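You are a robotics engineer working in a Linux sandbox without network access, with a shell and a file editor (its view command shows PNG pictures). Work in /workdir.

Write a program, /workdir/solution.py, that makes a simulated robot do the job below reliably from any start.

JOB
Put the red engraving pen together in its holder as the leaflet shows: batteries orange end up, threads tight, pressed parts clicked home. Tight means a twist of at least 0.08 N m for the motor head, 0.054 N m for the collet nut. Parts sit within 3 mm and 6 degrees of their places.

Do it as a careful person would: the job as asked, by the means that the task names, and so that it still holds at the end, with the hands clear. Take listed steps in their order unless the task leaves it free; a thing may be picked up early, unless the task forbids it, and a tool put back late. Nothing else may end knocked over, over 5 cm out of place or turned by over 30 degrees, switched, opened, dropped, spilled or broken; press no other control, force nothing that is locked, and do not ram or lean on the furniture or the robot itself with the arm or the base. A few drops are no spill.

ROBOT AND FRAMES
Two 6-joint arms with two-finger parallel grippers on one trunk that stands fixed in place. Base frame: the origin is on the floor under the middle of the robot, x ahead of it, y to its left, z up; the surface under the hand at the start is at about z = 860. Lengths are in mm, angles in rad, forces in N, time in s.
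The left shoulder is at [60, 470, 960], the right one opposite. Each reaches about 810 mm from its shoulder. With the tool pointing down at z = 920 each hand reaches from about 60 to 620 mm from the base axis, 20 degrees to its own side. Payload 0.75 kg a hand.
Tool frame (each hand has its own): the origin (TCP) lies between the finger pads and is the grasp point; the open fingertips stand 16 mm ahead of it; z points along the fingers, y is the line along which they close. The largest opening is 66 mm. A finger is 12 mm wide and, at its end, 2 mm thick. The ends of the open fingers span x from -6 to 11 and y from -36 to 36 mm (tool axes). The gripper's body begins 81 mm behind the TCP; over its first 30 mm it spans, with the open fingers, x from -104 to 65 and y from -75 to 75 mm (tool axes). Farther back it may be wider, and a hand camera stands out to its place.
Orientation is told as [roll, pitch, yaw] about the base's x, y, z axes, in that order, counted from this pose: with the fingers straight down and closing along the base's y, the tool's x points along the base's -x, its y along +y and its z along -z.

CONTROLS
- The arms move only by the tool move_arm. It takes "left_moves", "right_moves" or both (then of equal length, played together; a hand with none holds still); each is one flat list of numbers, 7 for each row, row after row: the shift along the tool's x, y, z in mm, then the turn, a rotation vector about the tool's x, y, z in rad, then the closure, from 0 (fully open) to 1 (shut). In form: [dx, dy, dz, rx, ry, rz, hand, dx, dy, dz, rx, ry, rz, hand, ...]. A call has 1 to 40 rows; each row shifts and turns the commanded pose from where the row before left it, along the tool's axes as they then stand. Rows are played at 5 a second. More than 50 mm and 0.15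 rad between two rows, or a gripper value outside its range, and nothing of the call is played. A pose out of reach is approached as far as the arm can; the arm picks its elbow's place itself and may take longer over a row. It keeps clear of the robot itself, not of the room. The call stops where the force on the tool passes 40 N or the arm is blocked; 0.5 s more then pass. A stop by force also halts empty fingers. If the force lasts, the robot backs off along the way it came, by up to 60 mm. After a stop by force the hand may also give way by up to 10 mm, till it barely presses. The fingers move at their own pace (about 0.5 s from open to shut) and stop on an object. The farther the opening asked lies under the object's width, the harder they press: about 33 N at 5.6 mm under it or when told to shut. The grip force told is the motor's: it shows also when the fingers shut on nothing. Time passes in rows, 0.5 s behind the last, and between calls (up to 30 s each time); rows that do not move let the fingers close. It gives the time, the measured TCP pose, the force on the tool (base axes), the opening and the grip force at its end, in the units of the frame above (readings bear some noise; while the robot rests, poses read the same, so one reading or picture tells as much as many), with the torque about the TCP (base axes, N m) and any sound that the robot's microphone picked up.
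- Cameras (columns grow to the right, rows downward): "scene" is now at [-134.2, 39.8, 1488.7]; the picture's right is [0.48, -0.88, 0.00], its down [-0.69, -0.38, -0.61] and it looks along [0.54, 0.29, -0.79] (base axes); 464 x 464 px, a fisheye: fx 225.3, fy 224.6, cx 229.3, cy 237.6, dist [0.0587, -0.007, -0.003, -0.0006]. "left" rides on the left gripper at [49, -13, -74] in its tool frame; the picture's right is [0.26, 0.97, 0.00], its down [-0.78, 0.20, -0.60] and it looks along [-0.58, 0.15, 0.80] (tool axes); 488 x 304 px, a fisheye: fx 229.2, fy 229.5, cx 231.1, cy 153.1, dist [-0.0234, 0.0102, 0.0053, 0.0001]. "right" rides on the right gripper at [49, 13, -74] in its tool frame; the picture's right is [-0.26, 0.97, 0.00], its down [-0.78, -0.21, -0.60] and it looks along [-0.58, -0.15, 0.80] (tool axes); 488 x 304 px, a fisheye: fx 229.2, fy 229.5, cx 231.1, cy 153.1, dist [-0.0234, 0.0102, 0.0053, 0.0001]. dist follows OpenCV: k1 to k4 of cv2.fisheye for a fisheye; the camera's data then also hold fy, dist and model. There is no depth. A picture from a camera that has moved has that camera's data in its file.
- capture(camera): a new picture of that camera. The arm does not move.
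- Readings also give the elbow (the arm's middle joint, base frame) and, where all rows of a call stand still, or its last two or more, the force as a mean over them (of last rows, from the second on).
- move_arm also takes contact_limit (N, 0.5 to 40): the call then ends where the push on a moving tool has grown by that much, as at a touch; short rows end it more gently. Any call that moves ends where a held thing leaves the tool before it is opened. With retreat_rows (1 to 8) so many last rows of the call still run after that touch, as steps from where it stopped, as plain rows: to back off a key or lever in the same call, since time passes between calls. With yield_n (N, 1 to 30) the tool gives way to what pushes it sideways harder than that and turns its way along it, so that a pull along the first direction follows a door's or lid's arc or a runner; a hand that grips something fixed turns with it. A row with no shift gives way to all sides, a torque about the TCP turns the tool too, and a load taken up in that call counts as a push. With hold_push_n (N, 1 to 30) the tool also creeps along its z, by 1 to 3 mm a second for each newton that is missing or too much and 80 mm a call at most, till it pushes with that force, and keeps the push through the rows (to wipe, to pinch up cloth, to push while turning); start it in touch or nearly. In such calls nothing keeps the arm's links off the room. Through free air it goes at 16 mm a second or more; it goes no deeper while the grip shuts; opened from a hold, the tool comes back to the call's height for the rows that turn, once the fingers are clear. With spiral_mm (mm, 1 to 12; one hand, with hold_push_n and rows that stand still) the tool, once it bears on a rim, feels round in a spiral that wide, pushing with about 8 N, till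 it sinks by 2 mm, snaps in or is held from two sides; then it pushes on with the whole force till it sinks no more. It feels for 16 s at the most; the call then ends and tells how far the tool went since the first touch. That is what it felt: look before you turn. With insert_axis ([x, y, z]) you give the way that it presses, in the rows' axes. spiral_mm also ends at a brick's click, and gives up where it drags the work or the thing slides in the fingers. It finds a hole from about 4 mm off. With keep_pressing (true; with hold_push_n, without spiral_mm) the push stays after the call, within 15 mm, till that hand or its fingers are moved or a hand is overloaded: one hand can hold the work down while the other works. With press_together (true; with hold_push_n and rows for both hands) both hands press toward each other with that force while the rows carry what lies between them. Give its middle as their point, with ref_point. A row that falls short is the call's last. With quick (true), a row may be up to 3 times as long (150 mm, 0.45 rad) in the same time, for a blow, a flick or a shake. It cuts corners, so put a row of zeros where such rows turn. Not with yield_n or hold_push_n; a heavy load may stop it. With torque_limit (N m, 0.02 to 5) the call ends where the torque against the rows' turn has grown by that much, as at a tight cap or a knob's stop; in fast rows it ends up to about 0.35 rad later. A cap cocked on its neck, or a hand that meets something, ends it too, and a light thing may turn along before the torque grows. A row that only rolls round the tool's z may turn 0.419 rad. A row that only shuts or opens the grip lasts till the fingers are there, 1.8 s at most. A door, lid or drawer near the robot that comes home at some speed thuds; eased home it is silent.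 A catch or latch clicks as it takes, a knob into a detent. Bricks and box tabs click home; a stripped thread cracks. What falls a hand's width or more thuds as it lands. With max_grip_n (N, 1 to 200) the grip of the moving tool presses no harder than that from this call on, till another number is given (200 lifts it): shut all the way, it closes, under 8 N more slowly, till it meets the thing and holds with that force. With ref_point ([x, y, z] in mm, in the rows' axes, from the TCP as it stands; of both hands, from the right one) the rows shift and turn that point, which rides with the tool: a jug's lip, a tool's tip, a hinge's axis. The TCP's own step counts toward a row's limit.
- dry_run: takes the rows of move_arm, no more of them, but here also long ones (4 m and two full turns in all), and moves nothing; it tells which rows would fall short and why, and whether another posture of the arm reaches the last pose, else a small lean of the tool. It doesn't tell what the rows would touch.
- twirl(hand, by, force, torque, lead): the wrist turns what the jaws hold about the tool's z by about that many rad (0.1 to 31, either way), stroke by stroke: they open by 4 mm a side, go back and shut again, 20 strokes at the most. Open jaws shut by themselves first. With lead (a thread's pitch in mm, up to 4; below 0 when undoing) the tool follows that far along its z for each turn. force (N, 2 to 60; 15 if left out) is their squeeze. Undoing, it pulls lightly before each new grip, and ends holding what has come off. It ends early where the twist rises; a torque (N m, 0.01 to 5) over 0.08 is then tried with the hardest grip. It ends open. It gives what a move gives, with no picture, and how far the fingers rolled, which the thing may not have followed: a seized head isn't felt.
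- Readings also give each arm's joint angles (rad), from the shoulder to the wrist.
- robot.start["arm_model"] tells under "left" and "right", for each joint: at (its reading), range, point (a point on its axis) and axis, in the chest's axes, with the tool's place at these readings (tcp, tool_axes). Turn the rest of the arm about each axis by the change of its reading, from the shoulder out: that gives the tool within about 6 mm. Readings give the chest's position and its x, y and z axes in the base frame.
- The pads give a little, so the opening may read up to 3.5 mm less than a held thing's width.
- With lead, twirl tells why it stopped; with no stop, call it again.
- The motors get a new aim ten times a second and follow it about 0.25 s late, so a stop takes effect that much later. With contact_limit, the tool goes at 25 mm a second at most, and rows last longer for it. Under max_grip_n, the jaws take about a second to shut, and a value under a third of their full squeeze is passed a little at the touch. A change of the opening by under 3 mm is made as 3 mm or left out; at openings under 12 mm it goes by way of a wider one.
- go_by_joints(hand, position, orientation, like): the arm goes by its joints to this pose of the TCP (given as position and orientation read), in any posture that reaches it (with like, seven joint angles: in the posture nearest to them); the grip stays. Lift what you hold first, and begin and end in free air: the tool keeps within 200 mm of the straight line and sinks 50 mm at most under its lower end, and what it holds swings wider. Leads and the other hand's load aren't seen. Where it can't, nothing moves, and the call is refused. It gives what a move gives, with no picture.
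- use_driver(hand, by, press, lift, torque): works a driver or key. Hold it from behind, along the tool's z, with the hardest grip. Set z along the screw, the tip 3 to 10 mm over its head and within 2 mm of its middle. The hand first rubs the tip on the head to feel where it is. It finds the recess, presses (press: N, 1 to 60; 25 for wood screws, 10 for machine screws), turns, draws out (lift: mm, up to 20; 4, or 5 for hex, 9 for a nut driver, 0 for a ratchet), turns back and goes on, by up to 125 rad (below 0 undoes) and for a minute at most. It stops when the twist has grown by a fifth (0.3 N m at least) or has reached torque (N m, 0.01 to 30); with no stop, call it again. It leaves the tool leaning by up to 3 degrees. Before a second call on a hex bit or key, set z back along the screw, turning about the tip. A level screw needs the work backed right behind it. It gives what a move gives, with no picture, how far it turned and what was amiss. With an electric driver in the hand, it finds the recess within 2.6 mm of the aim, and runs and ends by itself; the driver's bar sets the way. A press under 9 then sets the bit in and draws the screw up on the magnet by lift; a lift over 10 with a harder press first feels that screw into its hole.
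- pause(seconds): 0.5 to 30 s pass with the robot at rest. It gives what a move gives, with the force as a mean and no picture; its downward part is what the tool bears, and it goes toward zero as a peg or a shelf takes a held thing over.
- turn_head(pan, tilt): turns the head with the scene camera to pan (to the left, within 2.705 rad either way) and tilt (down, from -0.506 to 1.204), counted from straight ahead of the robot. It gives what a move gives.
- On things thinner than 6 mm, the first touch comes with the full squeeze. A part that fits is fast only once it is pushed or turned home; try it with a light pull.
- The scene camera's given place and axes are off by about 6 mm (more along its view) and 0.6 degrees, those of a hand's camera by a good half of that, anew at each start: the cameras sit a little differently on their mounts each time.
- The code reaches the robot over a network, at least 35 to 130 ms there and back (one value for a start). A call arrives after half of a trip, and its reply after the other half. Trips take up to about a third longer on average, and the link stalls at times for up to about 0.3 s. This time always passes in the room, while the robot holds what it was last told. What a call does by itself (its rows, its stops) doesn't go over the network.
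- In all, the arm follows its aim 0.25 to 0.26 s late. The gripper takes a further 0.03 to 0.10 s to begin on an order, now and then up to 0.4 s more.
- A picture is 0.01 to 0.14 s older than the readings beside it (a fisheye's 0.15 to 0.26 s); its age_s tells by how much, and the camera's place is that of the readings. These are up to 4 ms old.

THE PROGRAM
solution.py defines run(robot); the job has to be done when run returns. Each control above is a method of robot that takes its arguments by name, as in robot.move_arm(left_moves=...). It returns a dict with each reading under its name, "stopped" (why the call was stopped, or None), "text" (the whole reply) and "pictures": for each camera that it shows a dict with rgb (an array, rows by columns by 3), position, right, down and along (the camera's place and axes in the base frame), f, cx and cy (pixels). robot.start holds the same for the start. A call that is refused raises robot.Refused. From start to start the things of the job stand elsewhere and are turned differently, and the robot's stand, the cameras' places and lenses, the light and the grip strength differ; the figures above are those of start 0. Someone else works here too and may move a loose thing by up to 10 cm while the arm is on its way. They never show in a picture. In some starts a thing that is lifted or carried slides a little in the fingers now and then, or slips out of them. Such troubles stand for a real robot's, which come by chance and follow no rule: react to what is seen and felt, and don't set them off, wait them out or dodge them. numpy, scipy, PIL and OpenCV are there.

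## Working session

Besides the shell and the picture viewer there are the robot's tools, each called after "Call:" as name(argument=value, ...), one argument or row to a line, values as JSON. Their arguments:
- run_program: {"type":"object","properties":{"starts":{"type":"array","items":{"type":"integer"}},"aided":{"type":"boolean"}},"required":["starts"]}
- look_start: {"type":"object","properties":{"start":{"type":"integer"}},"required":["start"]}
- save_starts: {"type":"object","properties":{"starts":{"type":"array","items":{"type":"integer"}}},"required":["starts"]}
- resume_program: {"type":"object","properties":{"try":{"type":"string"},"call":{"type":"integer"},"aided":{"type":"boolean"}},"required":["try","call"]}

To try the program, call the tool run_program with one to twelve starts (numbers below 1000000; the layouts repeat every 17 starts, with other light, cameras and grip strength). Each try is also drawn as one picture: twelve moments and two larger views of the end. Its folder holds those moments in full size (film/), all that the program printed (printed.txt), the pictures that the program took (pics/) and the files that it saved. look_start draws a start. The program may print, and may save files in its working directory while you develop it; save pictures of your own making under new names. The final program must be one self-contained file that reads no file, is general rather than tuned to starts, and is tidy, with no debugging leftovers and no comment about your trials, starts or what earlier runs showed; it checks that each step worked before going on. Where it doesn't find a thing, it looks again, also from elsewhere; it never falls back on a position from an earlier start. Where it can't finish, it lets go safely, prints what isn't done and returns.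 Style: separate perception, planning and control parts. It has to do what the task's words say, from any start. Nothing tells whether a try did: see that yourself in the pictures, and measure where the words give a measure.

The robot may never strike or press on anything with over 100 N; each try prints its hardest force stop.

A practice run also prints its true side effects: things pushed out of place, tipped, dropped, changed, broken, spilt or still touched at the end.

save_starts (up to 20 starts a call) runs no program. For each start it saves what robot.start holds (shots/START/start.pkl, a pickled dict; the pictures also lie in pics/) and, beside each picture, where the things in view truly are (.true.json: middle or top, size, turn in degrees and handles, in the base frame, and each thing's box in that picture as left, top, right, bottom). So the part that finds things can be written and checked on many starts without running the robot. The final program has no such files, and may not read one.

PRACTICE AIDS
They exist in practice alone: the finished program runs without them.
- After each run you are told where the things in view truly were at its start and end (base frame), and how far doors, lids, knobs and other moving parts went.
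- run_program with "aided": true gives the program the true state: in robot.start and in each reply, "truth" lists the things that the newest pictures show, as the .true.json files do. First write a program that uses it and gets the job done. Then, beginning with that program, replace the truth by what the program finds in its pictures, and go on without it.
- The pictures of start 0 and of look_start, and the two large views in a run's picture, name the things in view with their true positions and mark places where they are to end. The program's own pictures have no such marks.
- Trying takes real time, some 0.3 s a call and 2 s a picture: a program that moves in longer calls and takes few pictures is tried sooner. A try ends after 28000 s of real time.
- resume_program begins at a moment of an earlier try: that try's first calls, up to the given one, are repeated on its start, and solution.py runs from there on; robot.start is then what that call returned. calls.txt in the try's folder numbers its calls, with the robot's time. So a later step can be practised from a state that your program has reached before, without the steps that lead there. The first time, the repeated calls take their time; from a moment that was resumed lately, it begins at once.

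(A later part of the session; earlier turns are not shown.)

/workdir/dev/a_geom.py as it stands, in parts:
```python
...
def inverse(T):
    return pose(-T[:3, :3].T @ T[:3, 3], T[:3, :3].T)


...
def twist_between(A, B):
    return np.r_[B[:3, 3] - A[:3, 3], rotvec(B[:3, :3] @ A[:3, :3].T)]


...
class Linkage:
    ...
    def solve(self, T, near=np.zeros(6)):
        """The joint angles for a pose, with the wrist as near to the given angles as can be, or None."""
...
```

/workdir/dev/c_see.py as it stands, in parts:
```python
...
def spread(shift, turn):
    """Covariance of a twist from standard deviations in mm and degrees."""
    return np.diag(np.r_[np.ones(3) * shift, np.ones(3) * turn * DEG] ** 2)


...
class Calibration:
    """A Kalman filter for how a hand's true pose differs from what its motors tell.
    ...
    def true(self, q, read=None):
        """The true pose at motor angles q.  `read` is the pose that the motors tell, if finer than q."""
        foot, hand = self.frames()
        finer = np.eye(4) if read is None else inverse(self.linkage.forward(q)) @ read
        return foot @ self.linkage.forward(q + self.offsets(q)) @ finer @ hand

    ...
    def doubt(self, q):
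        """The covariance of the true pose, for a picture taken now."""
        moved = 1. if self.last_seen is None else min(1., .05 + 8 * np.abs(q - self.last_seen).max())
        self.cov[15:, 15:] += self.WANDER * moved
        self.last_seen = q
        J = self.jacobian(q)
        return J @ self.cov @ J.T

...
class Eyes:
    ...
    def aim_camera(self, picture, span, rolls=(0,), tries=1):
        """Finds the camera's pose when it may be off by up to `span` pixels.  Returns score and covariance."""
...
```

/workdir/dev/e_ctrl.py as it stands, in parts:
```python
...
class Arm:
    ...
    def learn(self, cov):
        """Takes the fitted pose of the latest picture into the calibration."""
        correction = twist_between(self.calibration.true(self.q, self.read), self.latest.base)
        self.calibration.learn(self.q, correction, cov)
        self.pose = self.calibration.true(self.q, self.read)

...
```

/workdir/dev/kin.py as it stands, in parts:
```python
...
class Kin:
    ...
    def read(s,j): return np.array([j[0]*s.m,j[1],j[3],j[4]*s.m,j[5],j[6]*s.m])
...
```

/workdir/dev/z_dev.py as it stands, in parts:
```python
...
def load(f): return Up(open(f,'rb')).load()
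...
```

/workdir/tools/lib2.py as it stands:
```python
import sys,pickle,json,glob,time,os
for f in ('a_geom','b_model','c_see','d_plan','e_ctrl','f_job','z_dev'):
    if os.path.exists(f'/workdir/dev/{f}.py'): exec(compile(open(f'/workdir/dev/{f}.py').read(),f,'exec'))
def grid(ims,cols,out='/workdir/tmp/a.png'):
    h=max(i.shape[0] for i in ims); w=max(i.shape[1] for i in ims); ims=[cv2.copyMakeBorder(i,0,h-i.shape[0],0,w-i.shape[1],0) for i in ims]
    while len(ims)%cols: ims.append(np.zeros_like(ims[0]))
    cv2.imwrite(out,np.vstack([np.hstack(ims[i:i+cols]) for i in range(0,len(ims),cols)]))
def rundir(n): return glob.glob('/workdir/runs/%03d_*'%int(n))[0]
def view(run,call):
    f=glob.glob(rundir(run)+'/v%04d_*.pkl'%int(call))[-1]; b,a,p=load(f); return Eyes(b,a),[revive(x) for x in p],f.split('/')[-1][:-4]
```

View /workdir/tmp/a.png

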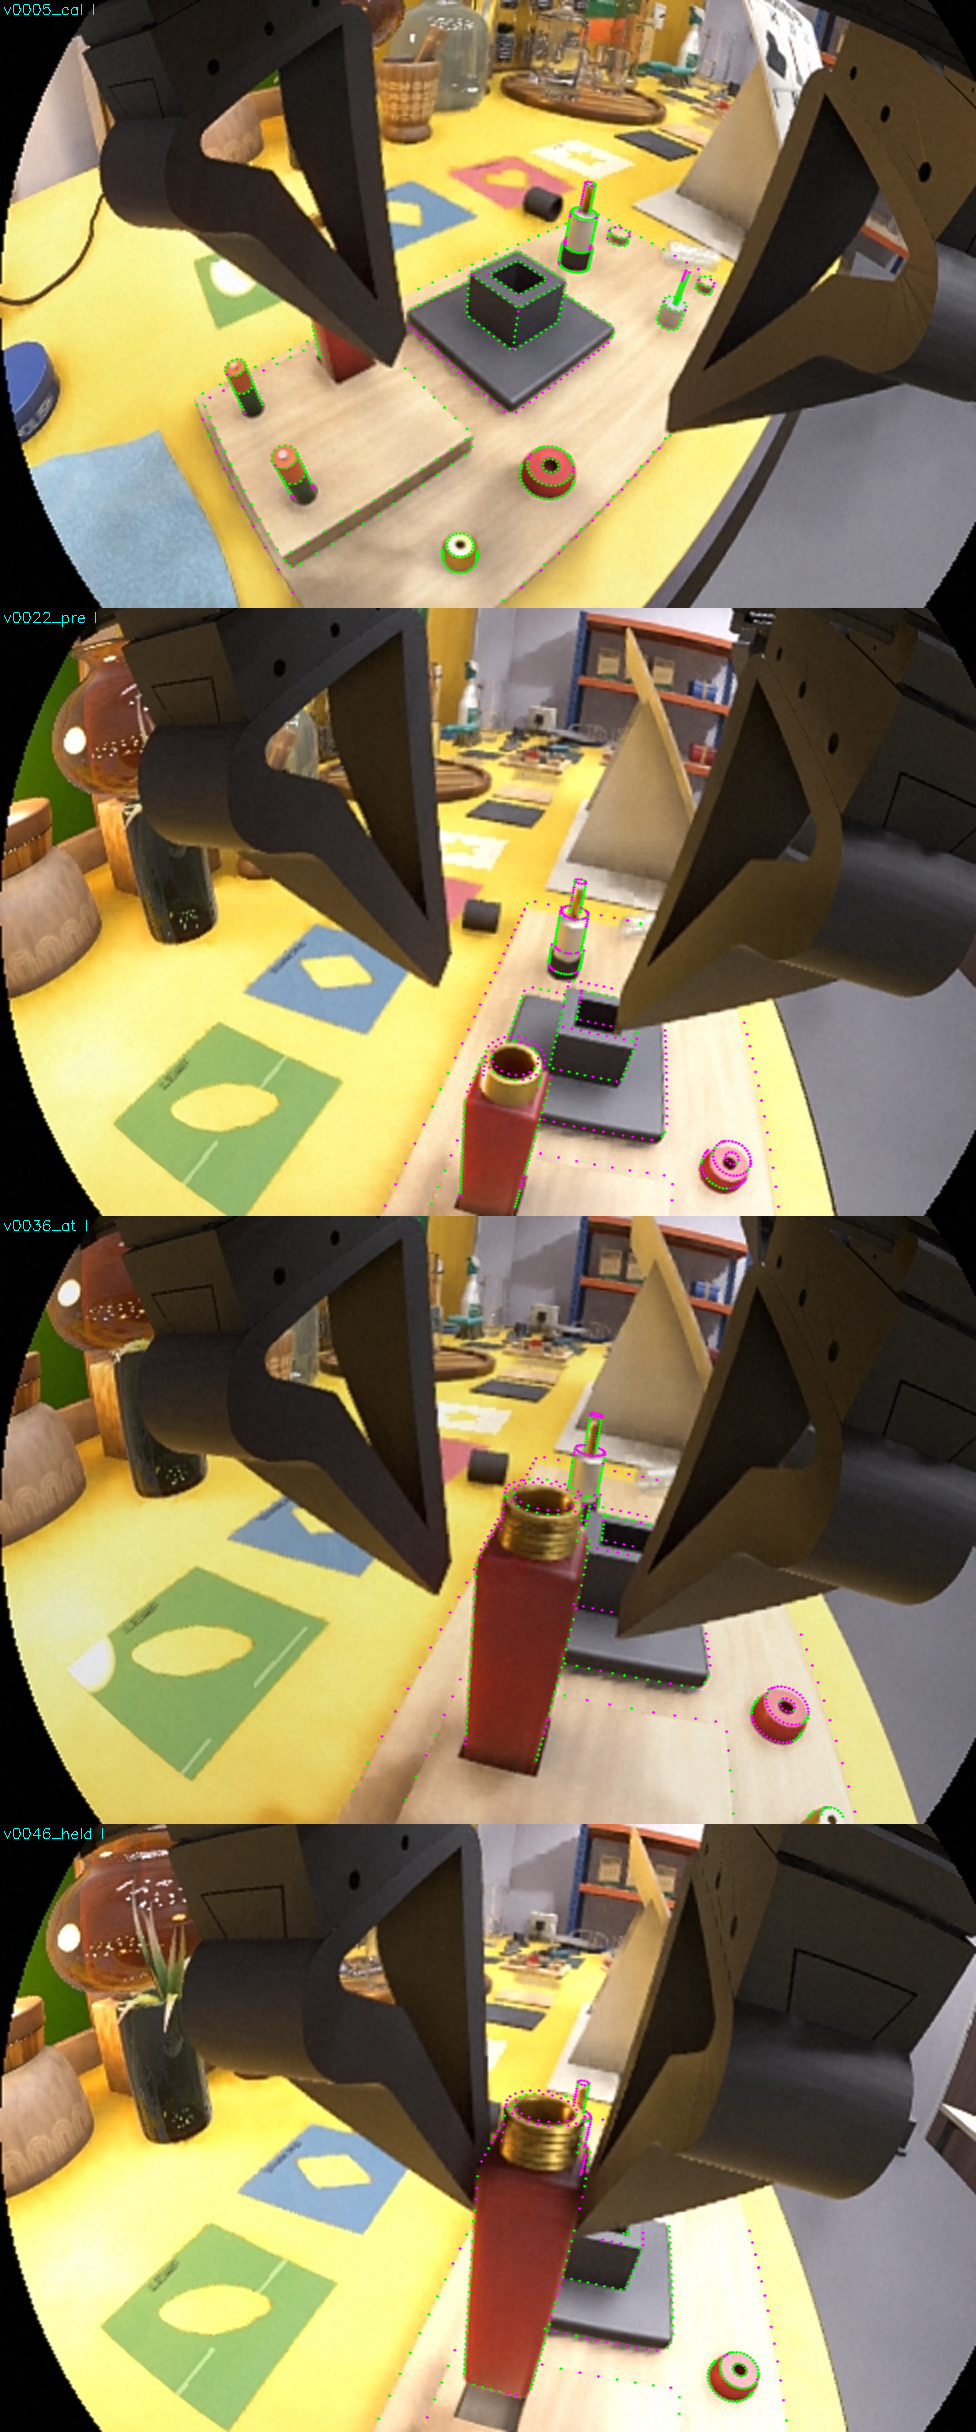

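```bash
cd /workdir && cat > tmp/t2.py <<'EOF'
exec(open('/workdir/tools/lib2.py').read())
D,PS=pickle.load(open('tmp/ba.pkl','rb'))
# calibration from run 004 as the reference
L=pickle.load(open('runs/004_start13/log.pkl','rb')); ref={}
for c in (5,7,9,12,14,17,22,36,38,46):
    e,(p,),name=view(8,c); a=p.arm
    if a.side not in ref:
        cal=Calibration(a.linkage)
        for it in range(2):
            cal.cov=np.diag(cal.PRIOR**2)
            for i,side,T,T0,mount in PS:
                if side==a.side and i not in (145,205,266):
                    rd=T0@inverse(mount); q=a.linkage.solve(rd); S=cal.doubt(q); N=spread(.3,.1); K=S@np.linalg.inv(S+N)
                    cal.learn(q,K@twist_between(cal.true(q),T@inverse(a.mount)),S-K@S)
        ref[a.side]=cal
    p.doubt=spread(3,1); b=p.base; sc,cov=e.aim_camera(p,10,(-1,0,1),2)
    print(name,a.side,'%.2f'%sc,twist_between(b,p.base)*[1,1,1,57,57,57],'vs ref',twist_between(ref[a.side].true(a.q,a.read),p.base)*[1,1,1,57,57,57],a.q)
for c in (5,7,9,22,36): print(json.load(open('runs/008_start13/pics/%03d_left.json'%c))['age_s'])
EOF
python tmp/t2.py
```

```text
v0005_cal left 0.62 [ 0.02  0.02 -0.01 -0.01  0.01 -0.  ] vs ref [ 0.71  0.55  0.39 -0.1   0.12  0.48] [-1.12  0.26  1.5   0.02  1.14 -0.07]
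v0007_cal left 0.59 [-0.06 -0.01 -0.    0.02 -0.06 -0.  ] vs ref [-0.64  0.7  -0.52  0.22 -0.09  0.01] [-0.99  0.25  1.78 -0.24  0.68  0.53]
v0009_cal left 0.64 [ 0.11  0.1   0.16 -0.04  0.13 -0.04] vs ref [-1.55  0.68 -1.82 -0.03  0.17 -0.2 ] [-1.34  0.48  1.34  0.4   1.1  -1.01]
v0012_cal right 0.63 [ 0.08  0.03  0.04 -0.01  0.03  0.  ] vs ref [-1.73 -1.27  0.04 -0.04  0.05 -0.16] [ 1.03 -0.1   1.94 -0.02  1.05  0.09]
v0014_cal right 0.63 [ 0.09 -0.16 -0.05  0.06  0.01  0.06] vs ref [-1.27 -1.68 -2.44 -0.26  0.35  0.02] [ 1.33  0.13  1.92 -0.56  0.87  1.36]
v0017_cal right 0.63 [-0.04  0.05 -0.23  0.03 -0.11  0.  ] vs ref [-0.37 -0.96 -1.01 -0.09 -0.25 -0.14] [ 0.85 -0.05  2.09  0.24  0.7  -0.47]
v0022_pre left 0.62 [-0.37  1.1   2.68 -0.99 -0.13  0.02] vs ref [ 0.16  1.6  -1.16 -0.28  0.01  0.14] [-0.82  0.42  1.23 -0.29  1.21  0.84]
v0036_at left 0.55 [-0.19  0.84  1.68 -0.79 -0.34 -0.05] vs ref [-0.16  0.65 -1.64  0.05  0.04  0.12] [-0.83  0.45  1.35 -0.32  1.05  0.89]
v0038_shut left 0.52 [-0.18  0.8   1.51 -0.7  -0.33 -0.08] vs ref [-0.12  0.48 -1.59  0.09  0.18  0.07] [-0.83  0.46  1.35 -0.32  1.05  0.89]
v0046_held left 0.52 [-0.41  1.21  0.29 -0.56 -0.29 -0.06] vs ref [ 0.14  0.58 -2.69  0.11  0.17  0.06] [-0.83  0.45  1.21 -0.29  1.21  0.83]Traceback (most recent call last):
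  File "/workdir/tmp/t2.py", line 18, in <module>
    for c in (5,7,9,22,36): print(json.load(open('runs/008_start13/pics/%03d_left.json'%c))['age_s'])
                                            ~~~~^^^^^^^^^^^^^^^^^^^^^^^^^^^^^^^^^^^^^^^^^^
FileNotFoundError: [Errno 2] No such file or directory: 'runs/008_start13/pics/005_left.json'
```

```bash
cd /workdir && ls && wc -l dev/*.py && cat mk
```

```text
__pycache__
dev
mk
old
pics
runs
shots
solution.py
start0
tmp
tools
  174 dev/a_geom.py
  219 dev/b_model.py
   36 dev/base.py
  329 dev/c_see.py
  158 dev/d_plan.py
  126 dev/e_ctrl.py
   51 dev/f_job.py
   32 dev/kin.py
  107 dev/vis.py
   21 dev/x1.py
   46 dev/z_dev.py
 1299 total
#!/bin/sh
# mk [experiment] : build solution.py
cd /workdir/dev
if [ -n "$1" ]; then cat a_geom.py b_model.py c_see.py d_plan.py e_ctrl.py f_job.py z_dev.py $1.py > ../solution.py
else cat a_geom.py b_model.py c_see.py d_plan.py e_ctrl.py f_job.py g_run.py > ../solution.py; fi
python -m py_compile ../solution.py
```

```bash
cd /workdir && cat dev/a_geom.py dev/b_model.py
```

```text
"""Puts the red engraving pen together in its holder.

Perception fits edge models of the parts to the camera pictures and learns from them how far the arms'
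readings are off.  Planning chooses hands, grips and paths that are in reach and clear.  Control moves
the soft arms in closed loop.  The job at the end strings the leaflet's steps together and checks each.
Lengths are in mm, angles in rad, and poses are 4 x 4 matrices in the base frame unless said otherwise.
"""
import itertools

import cv2
import numpy as np
from scipy.spatial import ConvexHull
from scipy.spatial.transform import Rotation

# ======================================================================================================
# Geometry
# ======================================================================================================

DEG = np.pi / 180
UP = np.array([0., 0., 1.])
FINGERS_DOWN = np.diag([-1., 1., -1.])


class Trouble(Exception):
    """A step did not work out."""


def norm(v):
    return np.linalg.norm(v, axis=-1)


def unit(v):
    return v / (norm(v)[..., None] + 1e-12)


def wrap(angle):
    return (angle + np.pi) % (2 * np.pi) - np.pi


def rot(vector):
    return cv2.Rodrigues(np.asarray(vector, float))[0]


def rot_x(a):
    return rot([a, 0, 0])


def rot_y(a):
    return rot([0, a, 0])


def rot_z(a):
    return rot([0, 0, a])


def rotvec(R):
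    return Rotation.from_matrix(R).as_rotvec()


def swing(a, b):
    """The shortest rotation vector that takes direction a to direction b."""
    axis = np.cross(a, b)
    return unit(axis) * np.arctan2(norm(axis), a @ b)


def pose(p=(0, 0, 0), R=np.eye(3)):
    T = np.eye(4)
    T[:3, :3], T[:3, 3] = R, p
    return T


def inverse(T):
    return pose(-T[:3, :3].T @ T[:3, 3], T[:3, :3].T)


def apply(T, points):
    return np.asarray(points, float) @ T[:3, :3].T + T[:3, 3]


def shifted(T, by):
    return pose(T[:3, 3] + by, T[:3, :3])


def nudged(T, twist, about=None):
    """T shifted by twist[:3] and turned by twist[3:] about its own origin or the given point."""
    centre = T[:3, 3] if about is None else about
    R = rot(twist[3:])
    return pose(centre + R @ (T[:3, 3] - centre) + twist[:3], R @ T[:3, :3])


def twist_between(A, B):
    return np.r_[B[:3, 3] - A[:3, 3], rotvec(B[:3, :3] @ A[:3, :3].T)]


def lever(offset):
    """Turns a twist about one point into the same twist about a point that lies this far from it."""
    M = np.eye(6)
    M[:3, 3:] = np.cross(offset, np.eye(3))
    return M


def both(R):
    """Applies a rotation to both halves of a twist."""
    return np.kron(np.eye(2), R)


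def leaning(azimuth, tilt):
    """Tool axes with the fingers leaning from straight down toward the azimuth, the camera below them."""
    return rot_z(azimuth) @ rot_y(-tilt) @ FINGERS_DOWN


def heading(v):
    return np.arctan2(v[1], v[0])


class Linkage:
    """Kinematics of one arm.  Joints: waist, shoulder, elbow, forearm roll, wrist pitch, tool turn."""
    UPPER, CRANK, FORE, HAND = 305.85, 0.196, 300., 199.7
    FLANGE = np.array([[0., 0., 1.], [0., 1., 0.], [-1., 0., 0.]])
    LOW = np.array([-3.05, -1.81, 0.04, -3.05, -1.83, -3.05])
    HIGH = np.array([3.05, 1.22, 3.10, 3.05, 2.19, 3.05])

    def __init__(self, side, shoulder):
        self.shoulder = shoulder
        self.mirror = 1 if side == 'right' else -1
        self.signs = np.array([self.mirror, 1, 1, self.mirror, 1, self.mirror])

    def from_reading(self, angles):
        return np.delete(angles, 2) * self.signs

    def to_reading(self, q):
        return np.insert(q * self.signs, 2, 0.)

    def chain(self, q):
        """The tool's pose, and a point on each joint's axis with that axis."""
        waist = rot_z(q[0])
        elbow = self.shoulder + waist @ rot_y(q[1] + self.CRANK)[:, 2] * self.UPPER
        fore = waist @ rot_y(q[1] + q[2] - np.pi / 2)
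        wrist = elbow + fore[:, 0] * self.FORE
        rolled = fore @ rot_x(q[3])
        R = rolled @ rot_y(q[4]) @ rot_x(q[5]) @ self.FLANGE
        points = np.array([self.shoulder, self.shoulder, elbow, wrist, wrist, wrist])
        axes = np.array([UP, waist[:, 1], waist[:, 1], fore[:, 0], rolled[:, 1], R[:, 2]])
        return pose(wrist + R[:, 2] * self.HAND, R), points, axes

    def forward(self, q):
        return self.chain(q)[0]

    def jacobian(self, q):
        T, points, axes = self.chain(q)
        return np.vstack([np.cross(axes, T[:3, 3] - points).T, axes.T])

    def slack(self, T):
        """How much farther the arm could stretch at this pose."""
        return self.UPPER + self.FORE - norm(T[:3, 3] - T[:3, 2] * self.HAND - self.shoulder)

    def solve(self, T, near=np.zeros(6)):
        """The joint angles for a pose, with the wrist as near to the given angles as can be, or None."""
        w = T[:3, 3] - T[:3, 2] * self.HAND - self.shoulder
        d = norm(w)
        if not 100 < d < self.UPPER + self.FORE:
            return None
        upper = np.arccos((self.UPPER ** 2 + d * d - self.FORE ** 2) / (2 * self.UPPER * d))
        fore = np.arccos((self.FORE ** 2 + d * d - self.UPPER ** 2) / (2 * self.FORE * d))
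        slope = np.arccos(w[2] / d)
        arm = [heading(w), slope - upper - self.CRANK, upper + fore + self.CRANK]
        M = (rot_z(arm[0]) @ rot_y(slope + fore - np.pi / 2)).T @ T[:3, :3] @ self.FLANGE.T
        pitch = np.arccos(np.clip(M[0, 0], -1, 1))
        options = [np.array(arm + [np.arctan2(s * M[1, 0], -s * M[2, 0]), s * pitch,
                                   np.arctan2(s * M[0, 1], s * M[0, 2])]) for s in (1, -1)]
        options = [q for q in options if (q > self.LOW).all() and (q < self.HIGH).all()]
        return min(options, key=lambda q: abs(q[3] - near[3]), default=None)


# ======================================================================================================
# Models of the things
# ======================================================================================================

def stations(length, spacing):
    """Evenly spread fractions of a line, as a column."""
    n = max(2, int(round(length / spacing)))
    return ((np.arange(n) + .5) / n)[:, None]


class Hull:
    """A convex solid that hides things and is in the way, but has no edges to look for."""

    def __init__(self, corners):
        self.corners = np.array(corners, float)
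        self.planes = np.unique(ConvexHull(self.corners).equations.round(6), axis=0)

    def edges(self, eye):
        return []

    def hides(self, points, eye, grow):
        height = points @ self.planes[:, :3].T + self.planes[:, 3] - grow
        rate = (eye - points) @ self.planes[:, :3].T + 1e-9
        crossing = -height / rate
        return (np.where(rate < 0, crossing, 0).max(1).clip(0) < np.where(rate > 0, crossing, 1).min(1).clip(None, 1))

    def distance(self, points):
        return (points @ self.planes[:, :3].T + self.planes[:, 3]).max(1)

    def surface(self, spacing):
        """Points over the solid's skin, for clearance checks."""
        hull = ConvexHull(self.corners)
        points = [self.corners]
        for a, b, c in self.corners[hull.simplices]:
            n = int(max(norm(a - b), norm(b - c), norm(c - a)) / spacing) + 1
            points.append([a + (b - a) * i / n + (c - a) * j / n for i in range(n + 1) for j in range(n + 1 - i)])
        points = np.vstack(points)
        return points[np.sort(np.unique(np.round(points / spacing * 1.5), axis=0, return_index=True)[1])]


class Box(Hull):
    """A box whose edges may be rounded; a rounded edge shows only where it bounds the outline."""

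    def __init__(self, low, high, fillet=0., spacing=5., trust=1., foot=1.):
        super().__init__(list(itertools.product(*zip(low, high))))
        self.low, self.high = np.array(low, float), np.array(high, float)
        self.fillet, self.spacing, self.trust, self.foot = fillet, spacing, trust, foot

    def edges(self, eye):
        found = []
        for a, i, j in itertools.product(range(3) if self.trust else (), (-1, 1), (-1, 1)):
            b, c = (a + 1) % 3, (a + 2) % 3
            start, along = self.low.copy(), np.eye(3)[a]
            start[b] = self.high[b] if i > 0 else self.low[b]
            start[c] = self.high[c] if j > 0 else self.low[c]
            trust = self.trust * (self.foot if a != 2 and start[2] == self.low[2] else 1)
            view = eye - start
            faces = int(view[b] * i > 0) + int(view[c] * j > 0)
            if not trust or faces == 0 or (faces == 2 and self.fillet):
                continue
            out = unit(np.array([-view[c], view[b]]))
            start[[b, c]] += self.fillet * (out * np.sign(out @ [i, j]) - [i, j])
            length = self.high[a] - self.low[a] - 2 * self.fillet
            points = start + along * (self.fillet + length * stations(length, self.spacing))
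            found.append((points, np.tile(along, (len(points), 1)), trust))
        return found

    def hides(self, points, eye, grow):
        return super().hides(points, eye, grow - 0.45 * self.fillet * (grow < 0))

    def distance(self, points):
        beyond = np.maximum(self.low - points, points - self.high)
        return norm(beyond.clip(0)) + beyond.max(1).clip(None, 0)


class Round:
    """A turned solid about an upright axis: bands (z0, r0, z1, r1), and rims (z, r) that show as circles."""

    def __init__(self, bands, rims, at=(0, 0, 0), spacing=2.5, trust=1., clear=False):
        self.bands, self.rims, self.at = bands, rims, np.array(at, float)
        self.spacing, self.trust, self.clear = spacing, trust, clear

    def edges(self, eye):
        eye = eye - self.at
        found = []
        for z0, r0, z1, r1 in self.bands:
            grazing = (r0 + (r1 - r0) / (z1 - z0) * (eye[2] - z0)) / (norm(eye[:2]) + 1e-9)
            for a in heading(eye) + np.arccos(grazing) * np.array([-1, 1]) if abs(grazing) < 1 else ():
                start = np.array([r0 * np.cos(a), r0 * np.sin(a), z0])
                line = np.array([r1 * np.cos(a), r1 * np.sin(a), z1]) - start
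                points = self.at + start + line * stations(norm(line), self.spacing)
                found.append((points, np.tile(unit(line), (len(points), 1)), self.trust))
        for z, r in self.rims:
            a = heading(eye) + 2 * np.pi * stations(2 * np.pi * max(r, 3), self.spacing)[:, 0]
            points = self.at + np.c_[r * np.cos(a), r * np.sin(a), z + 0 * a]
            found.append((points, np.c_[-np.sin(a), np.cos(a), 0 * a], self.trust * .5))
        return found

    def hides(self, points, eye, grow):
        sight, points = eye - points + 1e-9, points - self.at
        hidden = np.zeros(len(points), bool)
        for z0, r0, z1, r1 in () if self.clear else self.bands:
            ends = (np.array([[z0 - grow], [z1 + grow]]) - points[:, 2]) / sight[:, 2]
            first, last = ends.min(0).clip(0), ends.max(0).clip(None, 1)
            taper = (r1 - r0) / (z1 - z0)
            radius, widening = r0 + grow + taper * (points[:, 2] - z0), taper * sight[:, 2]
            a = (sight[:, :2] ** 2).sum(1) - widening ** 2
            b = (points[:, :2] * sight[:, :2]).sum(1) - radius * widening
            c = (points[:, :2] ** 2).sum(1) - radius ** 2
            t = np.array([first, last, np.clip(-b / a.clip(1e-9), first, last)])
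            hidden |= (last > first) & (((a * t + 2 * b) * t + c).min(0) < 0)
        return hidden

    def distance(self, points):
        points = points - self.at
        radius, z = norm(points[:, :2]), points[:, 2]
        beyond = np.array([[radius - max(r0, r1), np.maximum(z0 - z, z - z1)] for z0, r0, z1, r1 in self.bands])
        return (np.linalg.norm(beyond.clip(0), axis=1) + beyond.max(1).clip(None, 0)).min(0)

    def surface(self, spacing):
        a = np.arange(8) * np.pi / 4
        return self.at + np.vstack([np.c_[r * np.cos(a), r * np.sin(a), z + 0 * a] for z0, r0, z1, r1 in self.bands
                                    for z, r in np.linspace([z0, r0], [z1, r1], int((z1 - z0) / spacing) + 2)])


class Body:
    """A rigid thing.  `place` is its pose in the frame of what carries it: a hand, a body or nothing."""

    def __init__(self, name, shapes, place=np.eye(4), carrier=None):
        self.name, self.shapes, self.place, self.carrier = name, shapes, place, carrier

    @property
    def pose(self):
        return self.place if self.carrier is None else self.carrier.pose @ self.place

    def put(self, T, carrier):
        self.place = T if carrier is None else inverse(carrier.pose) @ T
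        self.carrier = carrier

    def rides_on(self, other):
        return self is other or self.carrier is other or (isinstance(self.carrier, Body) and self.carrier.rides_on(other))

    def point(self, height):
        return apply(self.pose, UP * height)


TABLE_Z = 860.
BOARD_TOP = 9.

# The board's frame lies on the table under its middle; each part's frame lies in the middle of its foot.
BOARD = [Box((-89, -177.2, 0), (89, 177.2, BOARD_TOP), spacing=12, trust=.3),
         Box((-26.5, 72, BOARD_TOP), (69, 171.5, 22.7), spacing=8, trust=.5, foot=.5),
         Round([(0, 7.95, 16, 7.95)], [(0, 7.95), (16, 7.95)], at=(-39.9, -91.7, BOARD_TOP), spacing=4),
         Round([(0, 8.8, 7.8, 8.8)], [(0, 8.8), (7.8, 8.8)], at=(45, -152.7, BOARD_TOP), spacing=5, trust=.5),
         Round([(0, 6.6, 7.8, 6.6)], [(0, 6.6), (7.8, 6.6)], at=(-40, -152.5, BOARD_TOP), spacing=5, trust=.5)]
HOLDER = [Box((-44.5, -44.5, 0), (44.5, 44.5, 12), fillet=2, foot=.3),
          Box((-18.85, -18.85, 12), (18.85, 18.85, 41.9), spacing=4, foot=.5),
          Box((-11.35, -11.35, 41.85), (11.35, 11.35, 41.9), spacing=4, foot=0)]
HOLDER_AT = (20, 0, BOARD_TOP)
LEAFLET = [Hull([(x, y, z) for x, z in ((-97, 0), (97, 0), (38, 265)) for y in (-210, 210)])]


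class Part(Body):
    """A part of the pen: its model, its length, and its place on the board if it has one."""
    KINDS = {
        'barrel': (96, (48.15, 93.8, 9), [Box((-10.8, -10.8, 0), (10.8, 10.8, 86), fillet=2.5, spacing=3),
                                          Round([(86, 8.05, 95.8, 8.05)], [(95.8, 8.05), (95.8, 6.3)], spacing=2)]),
        'battery': (44, (48.3, 148.8, 9), [Round([(0, 5.05, 42.8, 5.05)], [(0, 5.05), (30.8, 5.05), (42.8, 5.05)])]),
        'second battery': (44, (-6.6, 148.8, 9), [Round([(0, 5.05, 42.8, 5.05)], [(0, 5.05), (30.8, 5.05), (42.8, 5.05)])]),
        'motor head': (66, (45, -91.9, 9), [Round([(0, 11.4, 16, 11.4), (16, 9.45, 43, 9.45), (43, 3.5, 66, 3.5)],
                                                  [(0, 11.4), (16, 9.45), (43, 9.1), (66, 3.5)], spacing=2)]),
        'sleeve': (28, None, [Round([(0, 12.9, 28, 12.9)], [(0, 12.7), (0, 9.8), (28, 12.7), (28, 9.8)])]),
        'nose ring': (9, (-59.7, 55, 9), [Round([(0, 12.7, 5, 12.7), (5, 12.7, 9, 10.45)],
                                                [(0, 12.7), (9, 10.45), (9, 3.65)], spacing=2)]),
        'burr': (38, (-39.9, -91.7, 14), [Round([(0, 1.17, 38, 1.17)], [], spacing=1.5)]),
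        'collet nut': (15.5, (-63.5, 112, 9), [Round([(0, 6.9, 12, 6.9), (12, 6.9, 15.5, 5)],
                                                     [(0, 6.9), (15.5, 5)], spacing=1.5)]),
        'cap': (46, None, [Round([(0, 10, 46, 10)], [(0, 10), (46, 9.3)], clear=True)]),
    }

    def __init__(self, name):
        self.length, self.home, shapes = self.KINDS[name]
        super().__init__(name, shapes)
        self.skin = np.vstack([shape.surface(8) for shape in shapes])


class Gripper:
    """The shape of a hand in its tool frame."""
    TIP = np.array([3.8, 0, 15.4])
    FINGER = Hull([(-.7, 0, 15.4), (8.3, 0, 15.4), (-.7, 2.6, 15.4), (8.9, 2.6, 15.4), (-26, 7, -52), (19, 6.5, -48),
                   (20, 26, -39), (-22, 26, -39)])
    KNUCKLE = Box((-29, 7, -72), (29, 32, -42), trust=0)
    # Edges of one finger that its own camera sees: start, end, number of samples, least contrast.
    OUTLINE = [((-.71, .05, 15.37), (8.25, .1, 15.44), 4, 8), ((-.71, .05, 15.37), (-20.13, 5.43, -38.35), 14, 8),
               ((9.33, 3.13, 13.55), (19.22, 23.86, -35.07), 14, 8), ((2.62, 2.08, -1.93), (-14.41, 6.6, -50.12), 10, 1.5),
               ((2.62, 2.08, -1.93), (9.74, 5.56, -37.92), 10, 1.5)]

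    def __init__(self, mount):
        x, y, z = mount[:3, 3]
        self.frame = [Box((-32, -76, -103), (24, 76, -70), trust=0), Box((-107, -25, -137), (-30, 25, -85), trust=0),
                      Box((-38, -32, -225), (32, 32, -100), trust=0)]
        self.camera = Box((20, y - 13, z - 22), (x + 19, y + 13, z + 8), trust=0)
        self.frame_skin = np.vstack([box.surface(22) for box in self.frame] + [self.camera.surface(14)])
        self.finger_skin = np.vstack([self.FINGER.surface(6), self.KNUCKLE.surface(16)])

    @staticmethod
    def jaws(width):
        """Frames of the two fingers; the second is mirrored."""
        return [pose((0, side * width / 2, 0), np.diag([1., side, 1.])) for side in (1, -1)]

    def solids(self, T, width, camera=True):
        """The hand's solids with their poses."""
        return ([(shape, T @ jaw) for jaw in self.jaws(width) for shape in (self.FINGER, self.KNUCKLE)]
                + [(shape, T) for shape in self.frame + [self.camera] * camera])

    def fingers_skin(self, width):
        return np.vstack([apply(jaw, self.finger_skin) for jaw in self.jaws(width)])
```

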